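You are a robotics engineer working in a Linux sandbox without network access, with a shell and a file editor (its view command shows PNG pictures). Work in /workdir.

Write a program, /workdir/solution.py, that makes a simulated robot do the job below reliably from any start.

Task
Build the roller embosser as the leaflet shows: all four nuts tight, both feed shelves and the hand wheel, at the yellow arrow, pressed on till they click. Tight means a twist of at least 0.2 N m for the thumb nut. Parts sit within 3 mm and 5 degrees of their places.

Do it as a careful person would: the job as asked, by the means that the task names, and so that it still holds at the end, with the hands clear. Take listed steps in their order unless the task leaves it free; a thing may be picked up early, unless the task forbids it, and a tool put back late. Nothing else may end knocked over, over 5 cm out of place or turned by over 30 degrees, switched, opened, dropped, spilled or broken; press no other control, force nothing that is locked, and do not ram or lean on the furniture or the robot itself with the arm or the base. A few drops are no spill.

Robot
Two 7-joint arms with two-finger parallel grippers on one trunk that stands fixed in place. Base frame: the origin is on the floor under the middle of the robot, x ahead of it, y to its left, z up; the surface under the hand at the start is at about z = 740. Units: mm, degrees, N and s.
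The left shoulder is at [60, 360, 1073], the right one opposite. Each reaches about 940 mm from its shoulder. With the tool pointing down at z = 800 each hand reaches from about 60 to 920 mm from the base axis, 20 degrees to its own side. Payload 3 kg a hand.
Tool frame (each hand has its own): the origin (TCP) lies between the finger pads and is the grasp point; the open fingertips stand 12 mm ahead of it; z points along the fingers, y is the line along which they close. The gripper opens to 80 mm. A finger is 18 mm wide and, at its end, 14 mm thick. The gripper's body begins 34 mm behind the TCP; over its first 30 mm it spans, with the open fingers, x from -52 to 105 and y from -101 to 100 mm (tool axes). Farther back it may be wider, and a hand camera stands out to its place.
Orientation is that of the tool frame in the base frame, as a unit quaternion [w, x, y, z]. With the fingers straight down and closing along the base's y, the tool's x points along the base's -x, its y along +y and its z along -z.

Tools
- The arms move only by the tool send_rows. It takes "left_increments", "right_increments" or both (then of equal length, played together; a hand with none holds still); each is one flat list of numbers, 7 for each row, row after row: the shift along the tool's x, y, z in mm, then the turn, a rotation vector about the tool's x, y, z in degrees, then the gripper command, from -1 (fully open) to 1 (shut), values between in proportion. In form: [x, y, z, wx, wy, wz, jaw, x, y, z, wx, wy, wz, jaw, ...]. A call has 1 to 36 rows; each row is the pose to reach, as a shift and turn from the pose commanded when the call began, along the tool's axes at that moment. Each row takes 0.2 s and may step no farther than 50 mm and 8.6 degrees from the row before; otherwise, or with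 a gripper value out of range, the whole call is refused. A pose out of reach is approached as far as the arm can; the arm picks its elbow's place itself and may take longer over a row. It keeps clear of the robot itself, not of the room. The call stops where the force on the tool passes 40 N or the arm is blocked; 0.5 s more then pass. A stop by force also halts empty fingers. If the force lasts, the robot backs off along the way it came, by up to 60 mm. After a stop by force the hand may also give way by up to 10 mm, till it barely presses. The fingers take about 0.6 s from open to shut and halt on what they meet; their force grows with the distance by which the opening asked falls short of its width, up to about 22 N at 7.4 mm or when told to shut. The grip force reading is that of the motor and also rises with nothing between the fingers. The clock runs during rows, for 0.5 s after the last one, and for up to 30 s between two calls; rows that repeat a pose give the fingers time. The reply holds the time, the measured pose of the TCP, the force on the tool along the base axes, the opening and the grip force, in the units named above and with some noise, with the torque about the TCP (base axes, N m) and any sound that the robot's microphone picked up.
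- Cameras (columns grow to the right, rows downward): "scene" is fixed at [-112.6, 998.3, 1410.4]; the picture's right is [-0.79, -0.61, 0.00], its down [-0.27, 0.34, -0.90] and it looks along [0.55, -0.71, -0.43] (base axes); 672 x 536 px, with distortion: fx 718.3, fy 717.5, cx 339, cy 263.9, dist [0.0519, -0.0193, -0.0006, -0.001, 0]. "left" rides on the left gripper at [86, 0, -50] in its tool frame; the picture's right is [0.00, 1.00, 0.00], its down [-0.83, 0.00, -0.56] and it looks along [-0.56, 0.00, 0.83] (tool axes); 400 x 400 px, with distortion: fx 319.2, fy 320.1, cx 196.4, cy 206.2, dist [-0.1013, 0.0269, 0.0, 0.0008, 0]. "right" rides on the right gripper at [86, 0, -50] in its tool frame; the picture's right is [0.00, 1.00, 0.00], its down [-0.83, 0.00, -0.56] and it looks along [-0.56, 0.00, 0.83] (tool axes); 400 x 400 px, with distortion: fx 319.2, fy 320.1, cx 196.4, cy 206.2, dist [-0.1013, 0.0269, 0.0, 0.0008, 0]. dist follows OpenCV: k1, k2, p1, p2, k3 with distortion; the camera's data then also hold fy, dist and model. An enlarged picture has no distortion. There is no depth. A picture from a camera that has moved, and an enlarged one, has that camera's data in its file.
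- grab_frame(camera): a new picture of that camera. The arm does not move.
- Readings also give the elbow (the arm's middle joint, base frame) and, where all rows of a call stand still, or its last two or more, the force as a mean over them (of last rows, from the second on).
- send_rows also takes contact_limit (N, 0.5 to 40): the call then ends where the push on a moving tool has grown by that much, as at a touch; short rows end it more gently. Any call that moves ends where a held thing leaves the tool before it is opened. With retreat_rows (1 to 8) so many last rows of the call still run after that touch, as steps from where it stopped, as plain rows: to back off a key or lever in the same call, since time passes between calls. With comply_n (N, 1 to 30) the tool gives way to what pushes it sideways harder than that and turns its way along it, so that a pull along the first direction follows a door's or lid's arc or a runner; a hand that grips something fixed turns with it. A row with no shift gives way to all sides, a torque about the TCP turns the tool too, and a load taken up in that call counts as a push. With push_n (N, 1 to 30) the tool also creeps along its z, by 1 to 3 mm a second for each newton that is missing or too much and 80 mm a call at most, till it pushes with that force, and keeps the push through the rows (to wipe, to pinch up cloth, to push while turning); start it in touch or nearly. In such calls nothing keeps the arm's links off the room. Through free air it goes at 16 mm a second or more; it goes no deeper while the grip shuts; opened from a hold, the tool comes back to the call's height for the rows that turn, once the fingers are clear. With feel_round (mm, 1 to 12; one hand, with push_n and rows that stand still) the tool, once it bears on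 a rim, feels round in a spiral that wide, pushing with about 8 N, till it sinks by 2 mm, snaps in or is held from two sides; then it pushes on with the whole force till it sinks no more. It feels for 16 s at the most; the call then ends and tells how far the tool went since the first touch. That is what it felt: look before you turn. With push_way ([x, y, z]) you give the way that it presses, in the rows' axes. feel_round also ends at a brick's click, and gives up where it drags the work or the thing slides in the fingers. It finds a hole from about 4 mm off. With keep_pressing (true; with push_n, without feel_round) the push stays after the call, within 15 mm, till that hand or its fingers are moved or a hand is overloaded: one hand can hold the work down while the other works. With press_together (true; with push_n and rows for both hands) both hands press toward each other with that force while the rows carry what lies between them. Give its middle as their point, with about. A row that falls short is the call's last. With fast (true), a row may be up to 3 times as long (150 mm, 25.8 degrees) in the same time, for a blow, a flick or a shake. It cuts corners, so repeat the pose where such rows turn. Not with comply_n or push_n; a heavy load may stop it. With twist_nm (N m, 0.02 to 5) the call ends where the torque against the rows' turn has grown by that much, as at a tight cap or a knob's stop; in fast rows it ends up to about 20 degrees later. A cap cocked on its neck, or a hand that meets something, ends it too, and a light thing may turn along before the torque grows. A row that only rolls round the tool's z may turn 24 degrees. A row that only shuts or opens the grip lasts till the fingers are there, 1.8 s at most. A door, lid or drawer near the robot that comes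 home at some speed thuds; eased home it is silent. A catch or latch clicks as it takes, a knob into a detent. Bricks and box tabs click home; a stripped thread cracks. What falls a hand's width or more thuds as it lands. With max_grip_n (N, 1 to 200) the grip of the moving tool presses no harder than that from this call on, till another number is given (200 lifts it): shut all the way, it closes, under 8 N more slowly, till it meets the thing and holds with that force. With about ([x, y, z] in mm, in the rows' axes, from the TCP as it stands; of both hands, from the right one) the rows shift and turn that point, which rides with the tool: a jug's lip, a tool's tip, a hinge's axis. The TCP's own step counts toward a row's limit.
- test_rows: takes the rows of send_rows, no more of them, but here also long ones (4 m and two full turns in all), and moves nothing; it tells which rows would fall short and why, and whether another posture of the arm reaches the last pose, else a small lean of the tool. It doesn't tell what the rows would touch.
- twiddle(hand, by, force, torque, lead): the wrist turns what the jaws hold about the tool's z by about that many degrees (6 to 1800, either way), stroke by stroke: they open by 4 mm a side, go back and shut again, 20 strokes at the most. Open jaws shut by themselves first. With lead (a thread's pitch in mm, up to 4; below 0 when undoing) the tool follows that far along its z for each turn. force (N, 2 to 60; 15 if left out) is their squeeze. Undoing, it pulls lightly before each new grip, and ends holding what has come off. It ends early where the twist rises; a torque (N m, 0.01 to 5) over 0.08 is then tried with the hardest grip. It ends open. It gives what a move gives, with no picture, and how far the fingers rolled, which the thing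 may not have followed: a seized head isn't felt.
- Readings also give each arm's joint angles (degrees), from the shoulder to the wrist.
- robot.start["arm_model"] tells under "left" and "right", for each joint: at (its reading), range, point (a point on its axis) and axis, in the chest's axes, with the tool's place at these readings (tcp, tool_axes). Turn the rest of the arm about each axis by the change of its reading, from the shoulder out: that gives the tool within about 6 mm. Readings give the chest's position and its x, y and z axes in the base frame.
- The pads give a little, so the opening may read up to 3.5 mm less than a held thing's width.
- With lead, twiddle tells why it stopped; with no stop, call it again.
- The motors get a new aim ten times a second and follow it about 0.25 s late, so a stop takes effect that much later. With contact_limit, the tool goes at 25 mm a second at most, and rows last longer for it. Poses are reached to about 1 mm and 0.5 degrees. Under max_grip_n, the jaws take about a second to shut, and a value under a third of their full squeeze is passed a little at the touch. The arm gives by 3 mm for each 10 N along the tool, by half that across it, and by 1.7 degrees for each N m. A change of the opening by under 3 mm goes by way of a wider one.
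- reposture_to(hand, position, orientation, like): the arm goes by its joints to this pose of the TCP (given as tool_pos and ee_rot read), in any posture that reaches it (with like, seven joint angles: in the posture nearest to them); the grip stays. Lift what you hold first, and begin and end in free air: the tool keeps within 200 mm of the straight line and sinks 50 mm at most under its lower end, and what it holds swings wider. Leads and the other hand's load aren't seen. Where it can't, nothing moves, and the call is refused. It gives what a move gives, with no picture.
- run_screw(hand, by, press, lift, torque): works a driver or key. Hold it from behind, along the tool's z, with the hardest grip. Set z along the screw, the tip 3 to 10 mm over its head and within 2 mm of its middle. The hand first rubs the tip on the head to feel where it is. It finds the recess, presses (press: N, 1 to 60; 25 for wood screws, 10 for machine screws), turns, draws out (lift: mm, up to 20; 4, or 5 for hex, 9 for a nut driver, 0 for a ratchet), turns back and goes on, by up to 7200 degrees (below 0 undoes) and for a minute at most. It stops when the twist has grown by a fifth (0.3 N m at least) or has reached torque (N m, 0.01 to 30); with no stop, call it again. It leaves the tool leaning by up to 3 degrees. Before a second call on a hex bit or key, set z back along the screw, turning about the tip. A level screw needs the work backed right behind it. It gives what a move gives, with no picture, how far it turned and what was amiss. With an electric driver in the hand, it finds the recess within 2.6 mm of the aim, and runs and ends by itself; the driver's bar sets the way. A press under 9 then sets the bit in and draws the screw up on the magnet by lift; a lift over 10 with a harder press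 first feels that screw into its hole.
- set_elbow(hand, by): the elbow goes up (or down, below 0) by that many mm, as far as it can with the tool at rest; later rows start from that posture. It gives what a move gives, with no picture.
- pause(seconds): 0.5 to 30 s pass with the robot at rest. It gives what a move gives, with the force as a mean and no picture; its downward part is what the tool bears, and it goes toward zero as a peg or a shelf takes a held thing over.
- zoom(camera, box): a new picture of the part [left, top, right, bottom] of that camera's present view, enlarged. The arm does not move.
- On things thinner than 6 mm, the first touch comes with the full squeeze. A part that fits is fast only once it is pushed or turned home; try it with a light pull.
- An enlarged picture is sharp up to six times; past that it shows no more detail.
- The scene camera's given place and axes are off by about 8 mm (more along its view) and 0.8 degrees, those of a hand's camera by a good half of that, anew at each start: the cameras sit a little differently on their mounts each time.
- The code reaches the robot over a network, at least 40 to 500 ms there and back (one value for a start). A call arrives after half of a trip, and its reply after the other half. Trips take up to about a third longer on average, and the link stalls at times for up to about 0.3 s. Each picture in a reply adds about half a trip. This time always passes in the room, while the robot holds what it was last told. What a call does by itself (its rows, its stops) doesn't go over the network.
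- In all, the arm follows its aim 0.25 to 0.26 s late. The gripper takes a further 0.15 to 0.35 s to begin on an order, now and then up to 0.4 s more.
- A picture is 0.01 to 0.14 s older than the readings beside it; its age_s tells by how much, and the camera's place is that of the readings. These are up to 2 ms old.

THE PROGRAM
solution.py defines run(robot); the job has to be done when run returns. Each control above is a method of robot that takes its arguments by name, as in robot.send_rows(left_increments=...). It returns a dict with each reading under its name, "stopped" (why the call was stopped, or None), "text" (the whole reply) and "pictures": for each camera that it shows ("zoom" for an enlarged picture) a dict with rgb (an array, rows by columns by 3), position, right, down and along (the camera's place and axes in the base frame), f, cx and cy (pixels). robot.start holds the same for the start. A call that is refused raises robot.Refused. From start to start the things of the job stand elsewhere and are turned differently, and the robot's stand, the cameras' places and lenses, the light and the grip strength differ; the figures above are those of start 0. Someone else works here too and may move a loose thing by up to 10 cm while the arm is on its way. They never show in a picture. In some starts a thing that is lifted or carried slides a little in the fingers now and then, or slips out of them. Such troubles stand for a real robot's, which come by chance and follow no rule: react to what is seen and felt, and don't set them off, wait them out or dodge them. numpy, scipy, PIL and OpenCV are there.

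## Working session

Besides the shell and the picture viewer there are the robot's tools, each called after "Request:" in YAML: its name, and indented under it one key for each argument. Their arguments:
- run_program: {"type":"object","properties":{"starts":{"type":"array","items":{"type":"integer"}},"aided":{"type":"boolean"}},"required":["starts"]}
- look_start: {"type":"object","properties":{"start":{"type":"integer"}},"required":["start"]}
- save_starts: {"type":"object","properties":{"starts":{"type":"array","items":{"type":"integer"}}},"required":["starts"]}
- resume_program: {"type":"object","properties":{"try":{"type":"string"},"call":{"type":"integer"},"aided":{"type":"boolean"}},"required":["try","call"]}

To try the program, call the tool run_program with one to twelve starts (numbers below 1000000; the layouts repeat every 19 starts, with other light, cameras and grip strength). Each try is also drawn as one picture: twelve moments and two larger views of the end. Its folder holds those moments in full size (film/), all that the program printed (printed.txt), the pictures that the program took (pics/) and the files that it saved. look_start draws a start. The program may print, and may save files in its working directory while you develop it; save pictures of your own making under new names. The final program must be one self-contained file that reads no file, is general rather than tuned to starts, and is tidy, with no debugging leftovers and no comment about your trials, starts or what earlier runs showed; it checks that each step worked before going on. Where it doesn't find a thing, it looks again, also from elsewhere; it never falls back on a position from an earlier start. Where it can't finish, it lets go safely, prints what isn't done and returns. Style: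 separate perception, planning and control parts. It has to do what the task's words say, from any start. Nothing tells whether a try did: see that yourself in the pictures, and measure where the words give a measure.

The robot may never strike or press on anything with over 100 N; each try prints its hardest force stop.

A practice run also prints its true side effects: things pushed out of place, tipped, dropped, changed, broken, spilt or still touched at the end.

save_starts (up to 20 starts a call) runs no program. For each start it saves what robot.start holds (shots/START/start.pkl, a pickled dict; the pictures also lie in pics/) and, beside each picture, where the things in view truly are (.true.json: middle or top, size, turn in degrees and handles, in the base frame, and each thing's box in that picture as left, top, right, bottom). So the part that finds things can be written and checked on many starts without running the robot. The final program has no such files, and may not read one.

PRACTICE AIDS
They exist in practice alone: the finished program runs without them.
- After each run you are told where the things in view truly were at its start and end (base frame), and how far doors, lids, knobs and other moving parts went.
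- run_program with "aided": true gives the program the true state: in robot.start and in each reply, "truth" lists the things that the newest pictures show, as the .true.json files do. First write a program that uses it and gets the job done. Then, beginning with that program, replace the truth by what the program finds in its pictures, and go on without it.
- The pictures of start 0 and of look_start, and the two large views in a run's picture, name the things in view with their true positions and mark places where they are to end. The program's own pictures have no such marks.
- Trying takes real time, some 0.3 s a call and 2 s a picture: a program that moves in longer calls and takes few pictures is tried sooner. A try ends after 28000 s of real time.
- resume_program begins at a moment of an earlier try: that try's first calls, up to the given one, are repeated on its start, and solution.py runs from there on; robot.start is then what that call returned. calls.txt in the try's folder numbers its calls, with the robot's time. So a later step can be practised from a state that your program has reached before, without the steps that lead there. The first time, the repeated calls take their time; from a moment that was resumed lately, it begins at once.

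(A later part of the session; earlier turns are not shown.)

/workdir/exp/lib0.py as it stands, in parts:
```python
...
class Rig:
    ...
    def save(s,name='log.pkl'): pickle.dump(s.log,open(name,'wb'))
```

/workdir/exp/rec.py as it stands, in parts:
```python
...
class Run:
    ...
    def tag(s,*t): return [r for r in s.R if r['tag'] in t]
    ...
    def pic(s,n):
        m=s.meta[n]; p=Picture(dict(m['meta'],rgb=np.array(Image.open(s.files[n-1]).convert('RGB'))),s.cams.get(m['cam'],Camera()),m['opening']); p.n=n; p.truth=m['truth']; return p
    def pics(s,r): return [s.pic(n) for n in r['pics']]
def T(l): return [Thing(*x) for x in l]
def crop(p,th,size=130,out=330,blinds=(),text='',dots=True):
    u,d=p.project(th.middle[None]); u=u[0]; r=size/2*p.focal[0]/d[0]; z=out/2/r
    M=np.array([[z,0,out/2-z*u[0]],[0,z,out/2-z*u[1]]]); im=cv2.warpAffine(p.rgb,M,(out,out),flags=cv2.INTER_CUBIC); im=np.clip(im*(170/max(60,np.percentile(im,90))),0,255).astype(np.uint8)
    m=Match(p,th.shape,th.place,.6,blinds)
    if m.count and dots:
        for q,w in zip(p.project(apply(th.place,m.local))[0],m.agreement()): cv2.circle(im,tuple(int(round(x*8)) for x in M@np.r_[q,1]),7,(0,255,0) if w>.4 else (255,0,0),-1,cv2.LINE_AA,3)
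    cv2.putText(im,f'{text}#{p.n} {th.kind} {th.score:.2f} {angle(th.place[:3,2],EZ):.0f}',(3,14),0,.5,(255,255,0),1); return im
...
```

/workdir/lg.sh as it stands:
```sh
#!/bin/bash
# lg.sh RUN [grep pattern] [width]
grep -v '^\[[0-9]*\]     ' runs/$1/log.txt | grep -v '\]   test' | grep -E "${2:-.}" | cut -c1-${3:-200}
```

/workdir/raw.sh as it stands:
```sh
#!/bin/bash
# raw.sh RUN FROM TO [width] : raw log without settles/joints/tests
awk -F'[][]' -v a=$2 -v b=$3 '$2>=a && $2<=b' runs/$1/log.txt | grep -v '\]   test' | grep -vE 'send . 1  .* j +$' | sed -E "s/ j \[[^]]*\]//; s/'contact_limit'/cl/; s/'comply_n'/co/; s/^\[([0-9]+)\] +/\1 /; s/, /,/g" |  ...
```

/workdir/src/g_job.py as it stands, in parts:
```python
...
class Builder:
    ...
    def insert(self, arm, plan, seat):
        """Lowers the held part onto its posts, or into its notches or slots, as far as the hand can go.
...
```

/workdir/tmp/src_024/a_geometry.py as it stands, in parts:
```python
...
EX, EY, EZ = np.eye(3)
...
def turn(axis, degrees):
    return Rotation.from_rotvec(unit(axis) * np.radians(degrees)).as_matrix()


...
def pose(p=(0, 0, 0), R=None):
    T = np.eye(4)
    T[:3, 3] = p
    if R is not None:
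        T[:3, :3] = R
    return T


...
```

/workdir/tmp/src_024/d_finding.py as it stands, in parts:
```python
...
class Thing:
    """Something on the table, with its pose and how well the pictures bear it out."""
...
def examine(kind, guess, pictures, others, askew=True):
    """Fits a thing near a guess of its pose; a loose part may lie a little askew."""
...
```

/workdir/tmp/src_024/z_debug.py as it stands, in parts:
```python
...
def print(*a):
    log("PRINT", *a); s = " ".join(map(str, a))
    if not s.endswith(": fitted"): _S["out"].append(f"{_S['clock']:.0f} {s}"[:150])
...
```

```bash
cd /workdir; ./raw.sh 025_start47 3083 3420 210 | grep -v 'send . 1 ' | head -120
```

```text
3083 BASE [148] True 0.74 [-0.2,-0.8,0.1][-0.0,0.0,-0.2] [440.2,0.2,740.2] y-89.8 t0.1 TRUE[440.0,0.0,800.0] y-90.0 t0
3083 SEAT nut [148] 0.59 [-1.8,-0.2,-1.3][0.4,-1.7,-0.0] [466.4,-77.9,850.6] y-89.8 t1.7 TRUE[466.0,-80.0,852.0] y121.0 t0
3083 PRINT thumb nut: fitted
3088 send r 15  [397.7,-597.1,1079.1] F [0.7,0.6,0.6] w 35.4   
3090 repo r 0  [399.7,-599.5,1079.9] F [-0.5,0.8,0.9] w 35.4   
3096 send r 16  [469.4,-80.0,890.0] F [-0.3,0.0,-0.3] w 41.8   
3098 send r 3  [466.5,-79.7,890.9] F [-0.3,-0.6,-0.8] w 41.8   
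3101 send r 6 {cl: 8} [465.5,-80.1,860.2] F [-0.2,-0.1,1.2] w 41.8   
3114 twid r 0 {'by': 360,'force': 20,'torque': 0.1,'lead': 2} [465.9,-80.4,860.2] F [-0.2,0.5,-0.3] w 38.6 g0.1 T0.02 STOP the twist at the wrist rose to the torque asked for fingers rolled: 1.0 | strokes: 2
3118 send r 10  [465.8,-80.4,860.2] F [0.0,0.8,0.9] w 41.7   
3122 send r 5  [466.4,-80.6,860.2] F [0.3,-2.9,0.7] w 25.7   
3127 send r 15  [466.2,-80.2,860.1] F [-0.3,-0.4,-0.8] w 41.5   
3131 send r 5  [467.2,-81.3,860.4] F [2.5,-4.5,0.0] w 25.7   
3135 send r 10  [465.8,-79.2,859.5] F [0.4,-1.4,-0.3] w 41.7   
3143 send r 20 {'twist_nm': 0.3} [468.3,-81.3,859.9] F [2.2,-5.3,-0.4] w 25.7 g19.7 T0.16  
3145 PRINT thumb nut: it isn't tight yet
3149 send r 14  [400.1,-598.4,1078.9] F [0.3,0.1,-1.0] w 41.8   
3151 repo r 0  [399.9,-599.9,1079.8] F [-0.1,0.0,0.6] w 41.8   
3157 send l 17  [448.0,-12.6,957.2] F [0.4,0.1,-0.8] w 79.9   
3164 send l 21  [425.7,0.6,954.6] F [-0.3,-0.5,-0.6] w 79.9   
3165 BASE [149,150] True 0.81 [-1.1,-2.7,-0.2][-0.0,-0.0,-0.8] [439.1,-2.5,740.0] y-90.6 t0.1 TRUE[439.0,-2.0,800.0] y-91.0 t0
3171 send l 21  [401.4,480.3,1060.5] F [0.5,-0.3,0.1] w 79.9   
3173 send l 5  [397.2,599.7,1079.6] F [-0.1,-0.6,-0.3] w 79.9   
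3174 repo l 0  [400.6,600.2,1080.0] F [0.3,0.4,-0.5] w 79.9   
3180 send r 16  [463.7,-80.3,891.1] F [-0.3,0.2,-0.2] w 41.8   
3182 send r 3  [464.1,-84.1,891.4] F [0.3,-0.8,0.1] w 41.8   
3185 send r 6 {cl: 8} [464.6,-84.6,860.8] F [-0.5,-0.7,-0.4] w 41.8   
3187 send r 3 {cl: 8} [464.5,-83.7,859.7] F [0.6,1.1,0.1] w 41.8   
3200 twid r 0 {'by': 360,'force': 20,'torque': 0.1,'lead': 2} [462.8,-82.7,859.3] F [0.3,0.3,0.1] w 39.7 g0.1 T-0.02 STOP the twist at the wrist rose to the torque asked for fingers rolled: 30.0 | strokes: 2
3205 send r 12  [463.8,-82.8,860.5] F [-0.6,-0.2,0.1] w 41.9   
3209 send r 5  [463.8,-82.8,860.7] F [-4.4,2.9,0.0] w 25.7   
3215 send r 15  [464.7,-82.3,859.4] F [0.7,0.3,0.5] w 42.4   
3219 send r 5  [464.9,-83.3,860.0] F [0.7,-2.7,0.7] w 25.6   
3223 send r 10  [465.0,-82.8,860.1] F [-0.6,0.6,0.3] w 41.3   
3232 send r 20 {'twist_nm': 0.3} [465.0,-83.5,860.5] F [0.3,-1.3,0.6] w 25.5 g19.9 T0.14  
3233 PRINT thumb nut: it isn't tight yet
3238 send r 14  [401.2,-599.4,1078.0] F [0.1,0.1,0.1] w 42.4   
3240 repo r 0  [400.2,-600.2,1080.1] F [-0.8,-0.3,1.1] w 42.4   
3246 send r 17  [446.7,8.6,953.9] F [0.3,-0.6,-0.2] w 80.3   
3252 send r 21  [426.3,-2.6,958.6] F [0.7,0.4,-0.1] w 80.3   
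3253 BASE [151,152] True 0.76 [0.1,-0.5,0.2][-0.0,0.0,-0.6] [439.2,-3.0,740.1] y-91.2 t0.1 TRUE[439.0,-3.0,800.0] y-91.0 t0
3260 send r 21  [405.2,-479.1,1059.9] F [-0.4,-0.8,0.3] w 80.3   
3262 send r 5  [401.2,-598.2,1081.9] F [1.0,-0.4,0.3] w 80.3   
3263 repo r 0  [400.1,-599.1,1079.7] F [-0.2,-0.1,0.5] w 80.3   
3269 send r 16  [462.9,-82.5,891.2] F [-0.1,0.4,0.0] w 41.9   
3273 send r 6 {cl: 8} [467.3,-83.8,861.1] F [0.4,0.3,-0.4] w 41.9   
3275 send r 3 {cl: 8} [463.1,-84.9,859.5] F [-0.2,0.0,0.1] w 41.9   
3277 send r 3 {cl: 8} [463.8,-82.7,859.5] F [-0.1,0.3,0.5] w 41.9   
3290 twid r 0 {'by': 360,'force': 20,'torque': 0.1,'lead': 2} [463.6,-83.0,859.4] F [0.1,0.4,-0.4] w 39.2 g0.1 T-0.01 STOP the twist at the wrist rose to the torque asked for fingers rolled: 0.0 | strokes: 2
3294 send r 9  [463.9,-83.6,859.9] F [-0.1,-0.4,0.0] w 42.4   
3298 send r 5  [465.1,-84.1,860.1] F [3.2,-5.3,0.4] w 25.5   
3303 send r 15  [463.8,-83.3,860.4] F [-0.4,0.0,0.4] w 42.5   
3307 send r 5  [465.2,-84.4,860.5] F [2.2,-4.4,-0.8] w 25.6   
3311 send r 10  [463.4,-82.4,860.0] F [-0.3,0.5,-0.6] w 42.4   
3319 send r 20 {'twist_nm': 0.3} [463.8,-84.5,859.9] F [3.0,-5.1,-0.4] w 25.7 g19.8 T0.2  
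3320 PRINT thumb nut: it isn't tight yet
3325 send r 14  [400.5,-599.2,1079.3] F [-0.2,0.9,0.6] w 42.3   
3326 repo r 0  [400.3,-599.0,1079.9] F [0.4,-0.1,-0.2] w 42.3   
3332 send r 17  [443.8,6.9,953.3] F [0.0,1.1,0.6] w 79.9   
3338 send r 21  [429.3,-1.6,957.5] F [-0.6,0.2,-0.7] w 79.9   
3339 BASE [153,154] True 0.77 [-0.4,-0.8,0.1][-0.0,0.0,-0.4] [438.8,-3.9,740.3] y-91.5 t0.1 TRUE[438.0,-4.0,800.0] y-92.0 t0
3346 send r 21  [404.6,-479.7,1060.0] F [-0.3,0.8,1.1] w 79.9   
3347 send r 5  [402.6,-600.1,1083.0] F [0.5,0.3,0.6] w 79.9   
3349 repo r 0  [400.5,-599.2,1079.7] F [0.9,0.7,0.3] w 79.9   
3354 send r 16  [459.5,-86.1,889.2] F [0.9,0.3,0.6] w 42.0   
3357 send r 3  [463.0,-83.9,892.7] F [0.5,0.2,0.0] w 42.0   
3360 send r 3  [464.1,-83.7,890.9] F [-0.8,0.4,0.2] w 42.0   
3363 send r 6 {cl: 8} [462.6,-83.7,860.7] F [-0.3,0.2,0.2] w 42.0   
3377 twid r 0 {'by': 360,'force': 20,'torque': 0.1,'lead': 2} [462.2,-84.0,860.7] F [-0.1,-0.6,0.0] w 39.8 g0.1 T0.0 STOP the twist at the wrist rose to the torque asked for fingers rolled: 32.0 | strokes: 2
3381 send r 6  [462.3,-83.9,860.4] F [-0.1,-0.2,0.1] w 42.0   
3386 send r 5  [462.3,-85.6,860.8] F [-0.6,-2.7,0.4] w 25.3   
3390 send r 15  [462.6,-84.8,859.5] F [0.5,-0.1,-0.1] w 42.3   
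3394 send r 5  [462.8,-86.1,859.7] F [1.7,-4.2,-0.2] w 25.2   
3398 send r 10  [462.6,-84.8,860.2] F [-0.2,-0.4,-0.5] w 42.5   
3402 send r 20 {'twist_nm': 0.3} [461.4,-84.6,860.6] F [-0.1,0.2,1.1] w 23.6 g20.1 T0.24 STOP row 2: the torque grew by the amount asked 
3404 send r 3  [461.9,-84.0,889.7] F [0.1,-0.5,-0.5] w 41.8   
3405 BASE [155] True 0.77 [-0.8,-1.6,0.0][-0.0,0.0,-0.4] [438.0,-5.5,740.3] y-92.0 t0.1 TRUE[438.0,-6.0,800.0] y-92.0 t0
3405 SEAT nut [155] 0.6 [-2.0,0.9,-1.9][-0.1,-1.1,-0.0] [462.3,-84.3,850.2] y-92.0 t1.2 TRUE[461.0,-87.0,852.0] y93.0 t0
3405 Traceback (most recent call last):
```

```bash
cd /workdir; cat exp/rec.py | head -60; cat tmp/dn3.py; grep -ho ' g[0-9.]* T' runs/025_start47/log.txt | sort | uniq -c | tail -5; for r in runs/024_* runs/025_*; do echo $r $(grep "twist_nm" $r/log.txt | grep -o ' g[0-9.]* T[-0-9.]*' | head -5 | tr '\n' ' '); done
```

```text
import sys,pickle,glob,re,functools; sys.path.insert(0,'/workdir/src'); sys.path.insert(0,'/workdir/exp')
from g_job import *
from sheet import sheet
from PIL import Image
class Run:
    def __init__(s,name):
        s.dir=glob.glob(f'/workdir/runs/{name}')[0]; s.R=[]
        with open(s.dir+'/rec.pkl','rb') as f:
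            while True:
                try: s.R.append(pickle.load(f))
                except Exception: break
        s.files=sorted((f for f in glob.glob(s.dir+'/pics/*.png') if not f.split('/')[-1].startswith('000_')),key=lambda f:int(f.split('/')[-1].split('_')[0]))
        s.meta={r['n']:r for r in s.R if r['tag']=='pic'}; s.cams={}
        for r in s.tag('cal')[-1:]:
            for k,(e,c) in r['cams'].items(): s.cams[k]=Camera(); s.cams[k].error,s.cams[k].cast=e,c
    def tag(s,*t): return [r for r in s.R if r['tag'] in t]
    @functools.cache
    def pic(s,n):
        m=s.meta[n]; p=Picture(dict(m['meta'],rgb=np.array(Image.open(s.files[n-1]).convert('RGB'))),s.cams.get(m['cam'],Camera()),m['opening']); p.n=n; p.truth=m['truth']; return p
    def pics(s,r): return [s.pic(n) for n in r['pics']]
def T(l): return [Thing(*x) for x in l]
def crop(p,th,size=130,out=330,blinds=(),text='',dots=True):
    u,d=p.project(th.middle[None]); u=u[0]; r=size/2*p.focal[0]/d[0]; z=out/2/r
    M=np.array([[z,0,out/2-z*u[0]],[0,z,out/2-z*u[1]]]); im=cv2.warpAffine(p.rgb,M,(out,out),flags=cv2.INTER_CUBIC); im=np.clip(im*(170/max(60,np.percentile(im,90))),0,255).astype(np.uint8)
    m=Match(p,th.shape,th.place,.6,blinds)
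    if m.count and dots:
        for q,w in zip(p.project(apply(th.place,m.local))[0],m.agreement()): cv2.circle(im,tuple(int(round(x*8)) for x in M@np.r_[q,1]),7,(0,255,0) if w>.4 else (255,0,0),-1,cv2.LINE_AA,3)
    cv2.putText(im,f'{text}#{p.n} {th.kind} {th.score:.2f} {angle(th.place[:3,2],EZ):.0f}',(3,14),0,.5,(255,255,0),1); return im
def scene_of(run):
    sc=Scene(); sc.base=run.tag('cal')[-1]['base']; f=run.tag('find'); sc.furniture=T(f[0]['found']); sc.loose=T(f[1]['found']); sc.cradles=[t for t in sc.loose if t.kind in('grey','pink','wheel')]; return sc
import re,glob,sys,numpy as np
for f in sorted(sum((glob.glob(f'runs/{p}_*/log.txt') for p in sys.argv[1:]),[])):
    nuts=[]; g=[]
    for l in open(f):
        m=re.search(r'\] (HELD|SEAT) nut.*TRUE\[([^\]]*)\] y(\S+)',l)
        if m:
            p=np.array(eval(m[2])); y=float(m[3])
            if m[1]=='HELD': nuts=[n for n in nuts if np.linalg.norm(n['p'][:2]-p[:2])>20]; nuts.append(dict(p=p,y=y,d=[]))
            elif nuts: n=min(nuts,key=lambda n:np.linalg.norm(n['p'][:2]-p[:2])); n['d'].append(int((n['y']-y+180)%360-180))
        m=re.search(r'\] X (\d+) (\w+) (\(.*?\]\))',l)
        if m:
            y,b,p=eval(m[3]); n=min(nuts,key=lambda n:np.linalg.norm(n['p'][:2]-p)); n['d'].append('%s%d'%(m[2][0],(n['y']-y+180)%360-180))
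            if m[2] in 'BCD':
                try: g.append(eval(l[m.end():])[3])
                except Exception: pass
    print(f.split('/')[1],np.median(g) if g else '',' | '.join(' '.join(map(str,n['d'])) for n in nuts))
      3  g0.2 T
      1  g19.7 T
      1  g19.8 T
      1  g19.9 T
      1  g20.1 T
runs/024_start17
runs/024_start23
runs/024_start28
runs/024_start30
runs/024_start33
runs/024_start34
runs/024_start35
runs/024_start36
runs/024_start37
runs/025_start38 g34.0 T-0.08
runs/025_start39
runs/025_start40 g27.6 T0.02
runs/025_start41 g42.0 T-0.12
runs/025_start42
runs/025_start43 g30.5 T0.25
runs/025_start44 g44.6 T-0.16
runs/025_start45 g32.2 T0.15
runs/025_start46 g32.0 T0.04
runs/025_start47 g19.7 T0.16 g19.9 T0.14 g19.8 T0.2 g20.1 T0.24
runs/025_start48
runs/025_start50 g31.8 T0.08
```

```bash
cd /workdir; cat > tmp/t47.py <<'E'
import sys; sys.path.insert(0,'exp')
from rec import *
r=Run('025_start47')
for n in range(147,156):
    print(n,[(t['centre'],t.get('yaw')) for t in r.meta[n]['truth'] if 'nut' in t['name']])
E
python tmp/t47.py; ./lg.sh 025_start47 'HELD nut|PLAN|AGAIN|FIND' 230 | awk -F'[][]' '$2>1340'
```

```text
147 [([414.0, -79.0, 852.0], 111.0), ([467.0, -81.0, 882.0], 127.0), ([466.0, 81.0, 852.0], 58.0), ([414.0, 81.0, 852.0], -61.0)]
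148 [([414.0, -80.0, 852.0], 111.0), ([466.0, -80.0, 852.0], 121.0), ([466.0, 80.0, 852.0], 58.0), ([414.0, 80.0, 852.0], -61.0)]
149 [([413.0, -81.0, 852.0], 110.0), ([464.0, -82.0, 852.0], 100.0), ([466.0, 78.0, 852.0], 57.0), ([414.0, 79.0, 852.0], -62.0)]
150 [([413.0, -81.0, 852.0], 110.0), ([464.0, -82.0, 852.0], 100.0), ([466.0, 78.0, 852.0], 57.0), ([414.0, 79.0, 852.0], -62.0)]
151 [([411.0, -82.0, 852.0], 110.0), ([463.0, -84.0, 852.0], 96.0), ([466.0, 76.0, 852.0], 57.0), ([414.0, 77.0, 852.0], -63.0)]
152 [([411.0, -82.0, 852.0], 110.0), ([463.0, -84.0, 852.0], 96.0), ([466.0, 76.0, 852.0], 57.0), ([414.0, 77.0, 852.0], -63.0)]
153 [([410.0, -83.0, 852.0], 110.0), ([462.0, -85.0, 852.0], 95.0), ([466.0, 75.0, 852.0], 56.0), ([414.0, 76.0, 852.0], -63.0)]
154 [([410.0, -83.0, 852.0], 110.0), ([462.0, -85.0, 852.0], 95.0), ([466.0, 75.0, 852.0], 56.0), ([414.0, 76.0, 852.0], -63.0)]
155 [([409.0, -84.0, 852.0], 109.0), ([461.0, -87.0, 852.0], 93.0), ([467.0, 73.0, 852.0], 56.0), ([415.0, 75.0, 852.0], -64.0)]
[1357] AGAIN nut 0s [91, 92] 0.71 [554.3, 193.3, 755.4] y7.0 t1.4 d[0.3, -0.6, 0.8][-2.1, 4.3, 0.1] TRUE[554.0, 194.0, 756.0] y126.0 t0
[1357] PLAN 1s nut arm1 w25.5/43.5 lean 1>0 to [466.7, -79.4, 851.8] y-90.1 t0.0 grasp[-0.0, 0.0, 7.0]
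[1404] FIND 7s {'nut': 1} [94, 95, 96] nut 0.63 [506, 168, 754] t176
[1450] FIND 1s {'nut': 1} [99, 100] nut 0.67 [324, 94, 747] t2
[1450] AGAIN nut 4s [99, 100] 0.68 [324.4, 94.5, 747.3] y-179.8 t3.2 d[2.8, 3.8, -14.5][16.3, -24.4, -75.6] TRUE[324.0, 94.0, 748.0] y52.0 t0
[1450] PLAN 3s nut arm-1 w25.5/43.5 lean 3>0 to [414.3, 79.8, 851.7] y89.9 t0.0 grasp[-0.0, 0.0, 7.0]
[1478] HELD nut 102 0.69 [-0.8, -0.3, -0.8][-0.0, 0.5, -0.0] [415.6, 80.0, 883.4] y90.0 t0.6 TRUE[415.0, 80.0, 883.0] y-53.0 t1
[1707] FIND 1s {'nut': 1} [104, 105] nut 0.61 [476, 115, 752] t92
[1707] AGAIN nut 5s [104, 105] 0.61 [475.8, 115.1, 751.5] y-88.2 t92.4 d[1.2, 2.8, -2.4][-74.5, 84.9, 52.2] TRUE[476.0, 116.0, 752.0] y2.0 t90
[1707] PLAN 0s None
[1707] PLAN 51s None
[1753] AGAIN nut 4s [106, 107] 0.61 [476.0, 114.7, 751.2] y-88.1 t92.5 d[0.2, -0.4, -0.3][0.1, 0.0, 0.0] TRUE[476.0, 116.0, 752.0] y2.0 t90
[1753] PLAN 0s None
[1753] PLAN 42s None
[1799] AGAIN nut 3s [108, 109] 0.68 [506.4, 168.1, 750.2] y0.0 t2.6 d[0.5, 0.3, -3.7][-0.1, -178.0, -8.9] TRUE[506.0, 169.0, 756.0] y96.0 t180
[1822] PLAN 25s nut arm-1 w25.5/43.5 lean 3>0 to [414.2, -77.6, 851.9] y-89.9 t0.1 grasp[-0.0, 0.0, 14.0]
[1853] HELD nut 111 0.41 [-0.9, -0.2, -1.0][-0.0, 0.3, 0.0] [414.4, -76.8, 883.0] y-89.6 t0.3 TRUE[414.0, -77.0, 887.0] y97.0 t177
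[2236] AGAIN nut 3s [115, 116] 0.64 [476.0, 114.8, 751.1] y-87.7 t92.6 d[0.1, 0.0, -0.1][0.1, 0.0, 0.4] TRUE[476.0, 116.0, 752.0] y2.0 t90
[2236] PLAN 0s None
[2236] PLAN 34s None
[2282] AGAIN nut 3s [117, 118] 0.62 [475.9, 115.0, 751.6] y-88.2 t92.4 d[-0.1, 0.2, 0.5][-0.2, -0.0, -0.5] TRUE[476.0, 116.0, 752.0] y2.0 t90
[2282] PLAN 0s None
[2282] PLAN 39s None
[2328] FIND 1s {'nut': 1} [119, 120] nut 0.60 [476, 115, 751] t92
[2328] AGAIN nut 5s [119, 120] 0.60 [476.0, 114.7, 751.0] y-88.3 t92.0 d[0.1, -0.4, -0.6][-0.4, -0.0, -0.1] TRUE[476.0, 116.0, 752.0] y2.0 t90
[2328] PLAN 0s None
[2328] PLAN 39s None
[2375] FIND 1s {'nut': 1} [121, 122] nut 0.58 [476, 115, 751] t92
[2375] AGAIN nut 5s [121, 122] 0.58 [476.1, 114.6, 751.0] y-88.3 t92.3 d[0.1, -0.1, 0.0][0.2, 0.0, -0.0] TRUE[476.0, 116.0, 752.0] y2.0 t90
[2375] PLAN 0s None
[2375] PLAN 41s None
[2421] FIND 1s {'nut': 1} [123, 124] nut 0.59 [476, 115, 751] t92
[2421] AGAIN nut 5s [123, 124] 0.60 [475.9, 115.0, 751.5] y-88.1 t92.3 d[-0.2, 0.4, 0.5][-0.0, -0.0, 0.2] TRUE[476.0, 116.0, 752.0] y2.0 t90
[2421] PLAN 0s None
[2458] PLAN 59s nut arm-1 w25.5/43.5 lean 48>50 to [315.0, 285.0, 761.0] y-30.0 t90.0 grasp[7.7, 0.0, -7.2]
[2502] AGAIN nut 3s [126, 127] 0.62 [475.9, 115.0, 751.5] y-88.1 t92.3 d[-0.0, 0.0, 0.1][0.1, 0.0, 0.0] TRUE[476.0, 116.0, 752.0] y2.0 t90
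[2502] PLAN 0s None
[2502] PLAN 39s None
[2549] AGAIN nut 3s [128, 129] 0.63 [476.0, 115.0, 751.4] y-87.9 t92.4 d[0.1, -0.1, -0.2][0.1, 0.0, 0.2] TRUE[476.0, 116.0, 752.0] y2.0 t90
[2549] PLAN 0s None
[2549] PLAN 46s None
[2595] AGAIN nut 3s [130, 131] 0.61 [476.0, 115.0, 751.5] y-88.2 t92.2 d[0.0, 0.0, 0.1][-0.2, -0.0, -0.3] TRUE[476.0, 116.0, 752.0] y2.0 t90
[2595] PLAN 0s None
[2632] PLAN 64s nut arm-1 w25.5/43.5 lean 48>50 to [315.0, 285.0, 761.0] y-30.0 t90.0 grasp[7.7, 0.0, -7.2]
[2701] AGAIN nut 3s [133, 134] 0.61 [313.7, 284.6, 759.3] y149.6 t90.9 d[-1.3, -0.4, -1.7][-0.5, -0.8, -0.4] TRUE[313.0, 284.0, 760.0] y-120.0 t90
[2701] PLAN 0s None
[2701] PLAN 17s nut arm-1 w25.5/43.5 lean 1>0 to [315.0, 285.0, 761.0] y-60.0 t90.0 grasp[5.0, 0.0, 2.0]
[2761] AGAIN nut 2s [136, 137] 0.65 [313.1, 283.3, 759.3] y121.0 t91.0 d[-1.9, -1.7, -1.7][-0.9, -0.5, 1.0] TRUE[313.0, 283.0, 760.0] y-150.0 t90
[2761] PLAN 0s None
[2761] PLAN 3s nut arm-1 w25.5/43.5 lean 1>0 to [315.0, 285.0, 761.0] y-60.0 t90.0 grasp[5.0, 0.0, 2.0]
[2813] FIND 4s {'nut': 1} [139, 140, 141] nut 0.74 [328, 263, 755] t2
[2862] AGAIN nut 0s [144, 145] 0.74 [328.0, 265.5, 755.6] y-0.2 t1.2 d[0.4, 2.2, 0.7][3.2, 0.2, 0.0] TRUE[328.0, 265.0, 756.0] y142.0 t0
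[2862] PLAN 0s nut arm-1 w25.5/43.5 lean 1>0 to [466.8, -80.1, 851.7] y-89.8 t0.1 grasp[-0.0, 0.0, 7.0]
[2886] HELD nut 147 0.71 [-0.5, -0.4, -0.5][-0.0, 0.5, -0.0] [467.1, -80.0, 881.7] y-89.7 t0.2 TRUE[467.0, -81.0, 882.0] y127.0 t0
```

```bash
cd /workdir; cat > tmp/t47.py <<'E'
import sys; sys.path.insert(0,'exp')
from rec import *
r=Run('025_start47')
print([(t['centre'],t.get('yaw'),t.get('tilt')) for t in r.meta[155]['truth'] if 'nut' in t['name']])
a=[x for x in r.tag('again') if x['pics']==[108,109]][0]
ps=r.pics(a); oth=T(a['others'])
ims=[]
for P in (a['place'], pose((506,169,756),turn(EY,180))):
    th=examine('nut',P,ps,oth,False); print(th.middle,th.score,th.evidence)
    ims+=[crop(p,th,50,300) for p in ps]
ims+=[crop(p,th,50,300,dots=False) for p in ps]
h=[x for x in r.tag('held') if x['pics']==[111]][0]
ims+=[crop(r.pic(111),Thing('nut',h['place']),70,300,dots=False)]
s=[x for x in r.tag('seat') if 112 in x['pics']][0]
ims+=[crop(r.pic(112),Thing('nut',s['place']),70,300,dots=False)]
Image.fromarray(np.vstack([np.hstack(ims[:4]),np.hstack(ims[4:8])])).save('tmp/o.png')
E
python tmp/t47.py; ./lg.sh 025_start47 'SEAT nut' 200; cat src/c_vision.py
```

```text
[([409.0, -84.0, 852.0], 109.0, 180), ([461.0, -87.0, 852.0], 93.0, 0), ([467.0, 73.0, 852.0], 56.0, 0), ([415.0, 75.0, 852.0], -64.0, 0)]
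[506.36981753 168.1192183  750.19507477] 0.6811197844164688 40.935760445216296
[506.35468206 168.06832459 754.72325424] 0.6578974356261985 59.03082815667805
[1340] SEAT nut [90] 0.6 [-1.7, 0.3, -1.1][0.7, 1.9, -0.0] [467.1, 82.3, 850.7] y90.0 t2.0 TRUE[466.0, 81.0, 852.0] y58.0 t0
[1688] SEAT nut [103] 0.65 [1.2, 1.7, -1.6][0.9, 0.0, -0.0] [415.6, 81.2, 850.3] y90.1 t0.9 TRUE[414.0, 82.0, 852.0] y-62.0 t0
[2211] SEAT nut [112] 0.55 [-1.5, -0.2, -5.3][0.4, -1.2, -0.0] [414.9, -77.6, 846.6] y-89.6 t1.3 TRUE[414.0, -79.0, 852.0] y111.0 t180
[2219] SEAT nut [112, 113, 114] 0.52 [-0.5, -0.2, -4.8][0.1, -3.3, -0.0] [415.0, -78.7, 847.1] y-89.6 t3.3 TRUE[414.0, -79.0, 852.0] y111.0 t180
[3083] SEAT nut [148] 0.59 [-1.8, -0.2, -1.3][0.4, -1.7, -0.0] [466.4, -77.9, 850.6] y-89.8 t1.7 TRUE[466.0, -80.0, 852.0] y121.0 t0
[3405] SEAT nut [155] 0.6 [-2.0, 0.9, -1.9][-0.1, -1.1, -0.0] [462.3, -84.3, 850.2] y-92.0 t1.2 TRUE[461.0, -87.0, 852.0] y93.0 t0
from b_parts import *  # module

# ======================================================================
# Perception: pictures, fitting a part's edges, searching the table
# ======================================================================

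# Ranges of warmth, greenness (log ratios, the table being zero) and
# log brightness against the picture's median.
ANY = (-9, 9)
COLOURS = {
    "base": ((-9, -0.16), (-0.02, 9), ANY),
    "black": ((-0.25, 0.5), (-0.16, 0.07), (-9, -0.45)),
    "white": ((-0.02, 0.3), (-0.08, 0.015), (-0.45, 9)),
    "red": ((0.55, 9), (-9, -0.2), ANY),
    "grey": ((-0.25, 0.22), (-0.1, 0.01), (-1.2, 0.15)),
    "pink": ((0.0, 0.7), (-9, -0.12), ANY),
    "shelf": ((0.12, 0.38), (-0.02, 0.07), (-0.45, 9)),
    "bridge": ((-0.15, 0.3), (-0.1, 0.01), ANY),
    "nut": ((0.62, 9), (0.08, 9), ANY),
    "wheel": ((-0.25, 0.5), (-0.16, 0.07), (-9, -0.4)),
    "board": ((0.32, 0.75), (-0.04, 0.09), (-0.8, 9)),
    "leaflet": ((0.05, 0.3), (-0.08, -0.005), (-0.3, 9)),
}
COLOUR_SLACK = (0.07, 0.035, 0.25)
# Pale things lose their tint where the picture is overexposed.
PALE = ("white", "shelf", "board", "leaflet")


def tones(rgb):
    log = np.log(cv2.GaussianBlur(rgb.astype(np.float32), (0, 0), 1.0) + 4)
    r, g, b = cv2.split(log)
    return np.dstack([r - b, g - (r + b) / 2, (r + g + b) / 3])


def sample(image, pixels):
    pixels = pixels.astype(np.float32)
    return cv2.remap(image, pixels[..., 0], pixels[..., 1], cv2.INTER_LINEAR)


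class Camera:
    """What is learnt about one camera: its error on the mount and its colour cast."""

    def __init__(self):
        self.error = np.eye(4)
        self.cast = np.zeros(2)

    def balance(self, pictures):
        t = np.vstack([tones(p.rgb)[::3, ::3].reshape(-1, 3) for p in pictures])
        t = t[(np.abs(t[:, 0]) < 0.22) & (np.abs(t[:, 1] - 0.02) < 0.06) & (t[:, 2] > 4.2)]
        if len(t) > 500:
            self.cast = np.array([np.percentile(t[:, 0], 40), np.median(t[:, 1])])


class Picture:
    def __init__(self, data, camera, opening):
        self.rgb, self.camera = data["rgb"], camera
        axes = np.column_stack([data["right"], data["down"], data["along"]])
        self.reported = pose(data["position"], Rotation.from_matrix(axes).as_matrix())
        tool = self.reported @ inverse(MOUNT)
        self.fingers = [s.moved(tool) for s in hand_shape(round(opening)).solids[:6]]
        self.focal = np.array([data["f"], data.get("fy", data["f"])])
        self.centre = np.array([data["cx"], data["cy"]])
        self.dist = np.array(data.get("dist", np.zeros(5)), float)
        self.size = np.array(self.rgb.shape[1::-1])
        r, g, b = cv2.split(cv2.GaussianBlur(self.rgb.astype(np.float32), (0, 0), 0.8))
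        light = (r + g + b) / 3
        self.features = np.dstack([light, 1.2 * (r - b), 2.0 * (g - (r + b) / 2)])
        scale = 8 * (cv2.GaussianBlur(light, (0, 0), 4)[..., None] + 20)
        self.gx = cv2.Sobel(self.features, -1, 1, 0) / scale
        self.gy = cv2.Sobel(self.features, -1, 0, 1) / scale
        self._likeness = {}

    @property
    def place(self):
        return self.reported @ self.camera.error

    def project(self, points):
        """Pixels and depths of points in the base frame."""
        place = self.place
        q = (points - place[:3, 3]) @ place[:3, :3]
        depth = np.maximum(q[..., 2], 1.0)
        x, y = np.clip(q[..., 0] / depth, -2, 2), np.clip(q[..., 1] / depth, -2, 2)
        if self.dist.any():
            k1, k2, p1, p2, k3 = self.dist
            r = x * x + y * y
            x, y = (x * k + 2 * p1 * x * y + p2 * (r + 2 * x * x),
                    y * k + p1 * (r + 2 * y * y) + 2 * p2 * x * y)
        return np.stack([x, y], -1) * self.focal + self.centre, depth

    def on_level(self, pixels, z):
        """Where the rays through pixels meet the level plane at height z."""
        matrix = np.array([[self.focal[0], 0, self.centre[0]], [0, self.focal[1], self.centre[1]], [0, 0, 1]])
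        flat = cv2.undistortPoints(np.asarray(pixels, float).reshape(-1, 1, 2), matrix, self.dist)[:, 0]
        rays = np.column_stack([flat, np.ones(len(flat))]) @ self.place[:3, :3].T
        eye = self.place[:3, 3]
        return eye + rays * ((z - eye[2]) / np.minimum(rays[:, 2:], -0.05))

    def holds(self, pixels, margin=3):
        return ((pixels > margin) & (pixels < self.size - 1 - margin)).all(-1)

    def shows(self, points, blinds=()):
        seen = self.holds(self.project(points)[0])
        eye = self.place[:3, 3]
        for solid in self.fingers + list(blinds):
            if seen.any():
                seen[seen] = ~solid.hides(eye, points[seen], skin=-0.5)
        return seen

    def likeness(self, colour):
        """For each pixel, from 0 to 1, how well it has the named colour."""
        if colour not in self._likeness:
            t = tones(self.rgb)
            t -= np.r_[self.camera.cast, np.percentile(t[..., 2], 60)].astype(np.float32)
            like = np.ones(t.shape[:2], np.float32)
            for i, (low, high) in enumerate(COLOURS[colour]):
                inside = np.minimum(t[..., i] - low, high - t[..., i])
                like *= np.clip(0.7 + inside / COLOUR_SLACK[i], 0, 1)
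            if colour in PALE:
                like[(self.rgb.max(2) > 250) & (self.rgb.min(2) > 190)] = 1
            self._likeness[colour] = like
        return self._likeness[colour]

    def open_view(self):
        """1 where the fingers leave the view free."""
        free = np.ones(self.rgb.shape[:2], np.float32)
        for solid in self.fingers:
            corners = self.project(solid.corners)[0].astype(np.int32)
            cv2.fillConvexPoly(free, cv2.convexHull(corners), 0)
        return cv2.erode(free, np.ones((13, 13)), borderValue=0)

    def find_edges(self, pixels, normals, reach):
        """Offset along each normal to the likeliest edge, and that edge's strength from 0 to 1."""
        steps = np.linspace(-1, 1, 2 * int(np.clip(3 * reach, 5, 24)) + 1) * max(2 * reach, 2.5)
        track = pixels[:, None] + steps[None, :, None] * normals[:, None]
        gx, gy = sample(self.gx, track), sample(self.gy, track)
        nx, ny = normals.astype(np.float32).T[:, :, None, None]
        across = np.sqrt(((gx * nx + gy * ny) ** 2).sum(2))
        along = np.sqrt(((gy * nx - gx * ny) ** 2).sum(2))
        peak = across > 2 * along
        peak[:, 1:-1] &= (across[:, 1:-1] >= across[:, :-2]) & (across[:, 1:-1] > across[:, 2:])
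        peak[:, [0, -1]] = False
        merit = peak * across / (across + 0.06) * np.exp(-0.5 * (steps / reach) ** 2)
        i, k = np.arange(len(pixels)), merit.argmax(1).clip(1, len(steps) - 2)
        a, b, c = across[i, k - 1], across[i, k], across[i, k + 1]
        shift = ((a - c) / np.minimum(2 * (a + c - 2 * b), -1e-9)).clip(-1, 1)
        return steps[k] + shift * (steps[1] - steps[0]), peak[i, k] * b * b / (b * b + 0.03 ** 2)


class Match:
    """A shape's visible edge points, each paired with an edge in one picture."""

    def __init__(self, picture, shape, place, reach, blinds=()):
        self.picture = picture
        local, tangents = shape.visible_edges(apply(inverse(place), picture.place[:3, 3]))
        points = apply(place, local)
        pixels, depth = picture.project(points)
        run = picture.project(points + 0.1 * tangents @ place[:3, :3].T)[0] - pixels
        share = np.linalg.norm(run, axis=1) * 10 * depth / picture.focal[0]
        seen = picture.shows(points, blinds) & (share > 0.3)
        self.local, self.count = local[seen], int(seen.sum())
        self.share = self.count / max(1, np.count_nonzero(share > 0.3))
        if self.count:
            self.pixel_mm = depth[seen].mean() / picture.focal[0]
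            self.normals = unit(run[seen])[:, ::-1] * (-1, 1)
            self.reach = max(reach / self.pixel_mm, 1.3)
            self.miss, self.strength = picture.find_edges(pixels[seen], self.normals, self.reach)
            self.pixels = pixels[seen]
            self.found = self.pixels + self.miss[:, None] * self.normals
            self.spacing = np.maximum(shape.pitch * share[seen] / self.pixel_mm, 2)

    def length(self):
        """The mm of edge that each point stands for; edges that coincide in the picture count once."""
        apart = self.pixels[:, None] - self.pixels
        across = (apart * self.normals[:, None]).sum(2) ** 2
        lengthwise = ((apart ** 2).sum(2) - across) / self.spacing[:, None] ** 2
        return self.spacing * self.pixel_mm / np.exp(-across / 4 - np.pi * lengthwise).sum(1)

    def equations(self, place):
        """Points, the way each should move, by how many mm, and the weight of that."""
        points = apply(place, self.local)
        pixels, depth = self.picture.project(points)
        miss = ((self.found - pixels) * self.normals).sum(1)
        flat = (pixels - self.picture.centre) / self.picture.focal
        ways = np.column_stack([self.normals, -(self.normals * flat).sum(1)]) @ self.picture.place[:3, :3].T
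        weight = self.strength / (1 + (2 * self.miss / self.reach) ** 2)
        weight *= min(1, 40 / self.count) / (0.3 ** 2 + (0.5 * self.pixel_mm) ** 2)
        return points, ways, miss * depth / self.picture.focal[0], weight

    def agreement(self):
        """How well each point lies on an edge, from 0 to 1."""
        return self.strength * np.exp(-0.5 * (self.miss / max(1.0, 0.45 / self.pixel_mm)) ** 2)


def stiffness(shift, degrees, axes=np.eye(3)):
    """The weight of a prior with these spreads along and about the given axes."""
    spread = np.r_[np.ones(3) * shift, np.radians(np.ones(3) * degrees)]
    frame = np.kron(np.eye(2), axes)
    return frame @ np.diag(spread ** -2.0) @ frame.T


LOOSE = stiffness(8, 12)
FLAT = stiffness((30, 30, 0.3), (0.05, 0.05, 20))


def fit(shape, start, pictures, prior=LOOSE, reaches=(4, 3, 2, 1.2, 0.8, 0.5), blinds=()):
    """Moves a shape till its edges lie on those of the pictures. Gives the pose and its quality."""
    place = start
    for reach in reaches:
        lhs, rhs = prior.copy(), prior @ offset(place, start)
        for match in (Match(p, shape, place, reach, blinds) for p in pictures):
            if match.count:
                points, ways, miss, weight = match.equations(place)
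                rows = np.hstack([ways, np.cross(points - place[:3, 3], ways)])
                lhs += rows.T @ (rows * weight[:, None])
                rhs += rows.T @ (weight * miss)
        place = nudged(place, np.linalg.solve(lhs, rhs))
    return place, quality(shape, place, pictures, blinds)


def support(shape, place, pictures, blinds=()):
    """The share of a shape's visible edges that the pictures bear out, and their length in mm."""
    matches = [m for m in (Match(p, shape, place, 0.6, blinds) for p in pictures) if m.count > 8]
    if not matches:
        return 0.0, 0.0
    shares = [m.share for m in matches]
    return (float(np.average([np.average(m.agreement(), weights=m.length) for m in matches], weights=shares)),
            float(np.average([m.length.sum() for m in matches], weights=shares)))


def quality(shape, place, pictures, blinds=()):
    return support(shape, place, pictures, blinds)[0]


def calibrate(sightings, base):
    """Finds the hand cameras' errors on their mounts, and the base's pose, from the base as
    seen in several pictures. Each sighting is a picture and the pose fitted in it alone."""
    shape, start = SHAPES["base"], base
    cameras = list(dict.fromkeys(p.camera for p, _ in sightings))
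    prior = block_diag(stiffness((50, 50, 0.5), (0.05, 0.05, 20)), *[stiffness(6, 0.7)] * len(cameras))
    matches = [Match(p, shape, alone, 1.0) for p, alone in sightings]
    for reach in (None, None, 2.0, 1.2, 0.8, 0.6, 0.6):
        if reach:
            matches = [Match(p, shape, base, reach) for p, _ in sightings]
        lhs = prior.copy()
        rhs = prior @ np.concatenate([offset(base, start), *(offset(c.error, np.eye(4)) for c in cameras)])
        for match in (m for m in matches if m.count):
            points, ways, miss, weight = match.equations(base)
            axes, eye = match.picture.reported[:3, :3], match.picture.place[:3, 3]
            rows = np.zeros((match.count, len(cameras) + 1, 6))
            rows[:, 0] = np.hstack([ways, np.cross(points - base[:3, 3], ways)])
            rows[:, 1 + cameras.index(match.picture.camera)] = -np.hstack([ways @ axes, np.cross(points - eye, ways) @ axes])
            rows = rows.reshape(match.count, -1)
            lhs += rows.T @ (rows * weight[:, None])
            rhs += rows.T @ (weight * miss)
        steps = np.linalg.solve(lhs, rhs).reshape(-1, 6)
        base = nudged(base, steps[0])
        for camera, step in zip(cameras, steps[1:]):
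            camera.error = nudged(camera.error, step)
    return base, quality(shape, base, [p for p, _ in sightings])


class Stencil:
    """What a shape, lying one way up, shows from above: level edges and points of its top."""

    def __init__(self, shape, R, highest=105):
        corners = np.vstack([s.corners for s in shape.solids]) @ R.T
        self.R, self.rise = R, -corners[:, 2].min()
        points, tangents = shape.edges(R.T @ EZ * 1000)
        keep = (np.abs(tangents @ R[2]) < 0.5) & (points @ R[2] + self.rise < highest)
        for lean in (EX, -EX, EY, -EY):
            for solid in shape.solids:
                keep &= ~solid.hides(R.T @ (EZ + 0.12 * lean) * 1000, points, skin=0.4)
        chosen = np.flatnonzero(keep)
        chosen = chosen[np.linspace(0, len(chosen) - 1, min(len(chosen), 64)).astype(int)]
        self.points, self.tangents = points[chosen] @ R.T, tangents[chosen] @ R.T
        tops = surface(shape, R.T @ EZ * 1000) @ R.T
        tops = tops[tops[:, 2] + self.rise < highest]
        self.tops = tops[np.linspace(0, len(tops) - 1, min(len(tops), 14)).astype(int)]


def surface(shape, eye):
    """Points spread over the part of a shape's surface that faces the eye."""
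    spots = []
    for solid in shape.solids:
        low, high = solid.corners.min(0), solid.corners.max(0)
        count = int(np.clip(np.prod(np.sort(high - low)[1:]) / 40, 2, 60))
        spread = (np.arange(1, count + 1)[:, None] * (0.8192, 0.6710, 0.5497)) % 1
        inner = low + (high - low) * (0.12 + 0.76 * spread)
        inner = inner[solid.distance(inner) < 0]
        slope = unit(eye - inner) @ solid.normals.T
        room = solid.limits - inner @ solid.normals.T
        spots.append(inner + unit(eye - inner) * np.where(slope > 1e-6, room / np.maximum(slope, 1e-6), 1e9).min(1)[:, None])
    spots = np.vstack(spots)
    for solid in shape.solids:
        spots = spots[~solid.hides(eye, spots)]
    return spots


def colour_share(shape, place, pictures, colour, blinds=()):
    """The share of a shape's visible surface that has the named colour."""
    values = []
    for p in pictures:
        spots = apply(place, surface(shape, apply(inverse(place), p.place[:3, 3])))
        spots = spots[p.shows(spots, blinds)]
        if len(spots):
            values.append(sample(p.likeness(colour), p.project(spots)[0][None])[0])
    return float(np.concatenate(values).mean()) if values else 0.0


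class Sweep:
    """Level edges and colours that the pictures agree on, layer by layer above the table."""

    CELL, LAYER, WAYS, BORDER = 2.5, 4.0, 8, 88

    def __init__(self, pictures, low, high, colours):
        self.names = set(colours)
        self.corner = np.asarray(low, float)[:2] - self.BORDER * self.CELL
        self.inner = np.ceil((np.asarray(high, float)[:2] - np.asarray(low, float)[:2]) / self.CELL).astype(int)
        self.cells = self.inner + 2 * self.BORDER
        self.views = []
        for p in pictures:
            power = (p.gx ** 2 + p.gy ** 2).sum(2)
            self.views.append((p, p.open_view(), power / (power + 0.04 ** 2)))
        self._edges, self._colours = {}, {}

    def _rectified(self, layer):
        """For each picture: its window of cells, its pixel for each cell, and its weight there."""
        z, found = layer * self.LAYER, []
        for p, free, strength in self.views:
            rim = p.on_level(list(itertools.product(*np.linspace(0, p.size, 3).T)), z)[:, :2]
            a, b = (np.clip((e - self.corner) / self.CELL, 0, self.cells).astype(int)
                    for e in (rim.min(0), rim.max(0)))
            if (b - a).min() < 4:
                continue
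            xy = (np.mgrid[a[0]:b[0], a[1]:b[1]].transpose(1, 2, 0)) * self.CELL + self.corner
            pixels, depth = p.project(np.dstack([xy, np.full(xy.shape[:2], z)]))
            steep = (p.place[2, 3] - z) / np.hypot(np.linalg.norm(xy - p.place[:2, 3], axis=2), p.place[2, 3] - z)
            weight = sample(free, pixels) * np.minimum(p.focal[0] / depth, 1.5) ** 2 * steep ** 3
            window = np.s_[a[0]:b[0], a[1]:b[1]]
            found.append((p, strength, window, pixels.astype(np.float32), weight.astype(np.float32)))
        total = np.full(self.cells, 0.02, np.float32)
        for _, _, window, _, weight in found:
            total[window] += weight
        return [(*v[:4], v[4] / total[v[2]]) for v in found]

    def edges(self, layer):
        if layer not in self._edges:
            layers = np.zeros((self.WAYS, *self.cells), np.float32)
            for p, strength, window, pixels, weight in self._rectified(layer):
                fine = cv2.resize(pixels, None, fx=2, fy=2)
                flat = cv2.GaussianBlur(sample(p.features, fine), (0, 0), 0.7)
                gx, gy = cv2.Sobel(flat, -1, 0, 1), cv2.Sobel(flat, -1, 1, 0)
                ones = np.ones((1, 3))
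                c, s = cv2.transform(gy * gy - gx * gx, ones), cv2.transform(-2 * gx * gy, ones)
                gain = sample(strength, fine) / (c * c + s * s + 1e-6)
                for k in range(self.WAYS):
                    a = 2 * np.pi * k / self.WAYS
                    along = np.maximum(cv2.addWeighted(c, np.cos(a), s, np.sin(a), 0), 0)
                    wide = cv2.dilate(along * along * gain, np.ones((3, 3)))
                    layers[k][window] += weight * cv2.resize(wide, weight.shape[::-1], interpolation=cv2.INTER_AREA)
            self._edges[layer] = [(255 * (e - 0.6 * cv2.blur(e, (7, 7))).clip(0, 1)).astype(np.uint8) for e in layers]
        return self._edges[layer]

    def colour(self, layer, name):
        if layer not in self._colours:
            totals = {colour: np.zeros(self.cells, np.float32) for colour in self.names}
            for p, _, window, pixels, weight in self._rectified(layer):
                for colour, total in totals.items():
                    total[window] += weight * sample(p.likeness(colour), pixels)
            self._colours[layer] = {colour: (255 * total).astype(np.uint8) for colour, total in totals.items()}
        return self._colours[layer][name]

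    def _gather(self, planes, points):
        total = np.zeros(self.inner, np.uint16)
        steps = np.rint(points[:, :2] / self.CELL).astype(int).clip(-self.BORDER, self.BORDER) + self.BORDER
        for plane, (i, j) in zip(planes, steps):
            total += plane[i:i + self.inner[0], j:j + self.inner[1]]
        return total.astype(np.float32) / (255 * len(planes))

    def search(self, stencil, colour, yaws, heights, count, apart=7):
        """The best places, so many cells apart, for a stencil whose origin is at one of the heights,
        as (score, pose). The colour is one name, or one for each point of the stencil's top."""
        colours = [colour] * len(stencil.tops) if isinstance(colour, str) else colour
        best, which = np.zeros(self.inner, np.float32), np.zeros(self.inner, int)
        trials = list(itertools.product(yaws, heights))
        for n, (yaw, z) in enumerate(trials):
            R = turn(EZ, yaw)
            points, tangents, tops = stencil.points @ R.T, stencil.tangents @ R.T, stencil.tops @ R.T
            ways = np.rint(np.arctan2(tangents[:, 1], tangents[:, 0]) / np.pi * self.WAYS).astype(int) % self.WAYS
            layers = np.rint((points[:, 2] + z) / self.LAYER).astype(int)
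            score = self._gather([self.edges(a)[k] for a, k in zip(layers, ways)], points)
            layers = 2 * np.rint((tops[:, 2] + z) / self.LAYER / 2).astype(int)
            score *= self._gather([self.colour(a, c) for a, c in zip(layers, colours)], tops)
            which[score > best] = n
            np.maximum(best, score, out=best)
        found = []
        while len(found) < count and best.max() > 0.03:
            i, j = np.unravel_index(best.argmax(), best.shape)
            yaw, z = trials[which[i, j]]
            xy = self.corner + (np.array([i, j]) + self.BORDER) * self.CELL
            found.append((float(best[i, j]), pose((*xy, z), turn(EZ, yaw) @ stencil.R)))
            best[max(0, i - apart):i + apart + 1, max(0, j - apart):j + apart + 1] = 0
        return found
```

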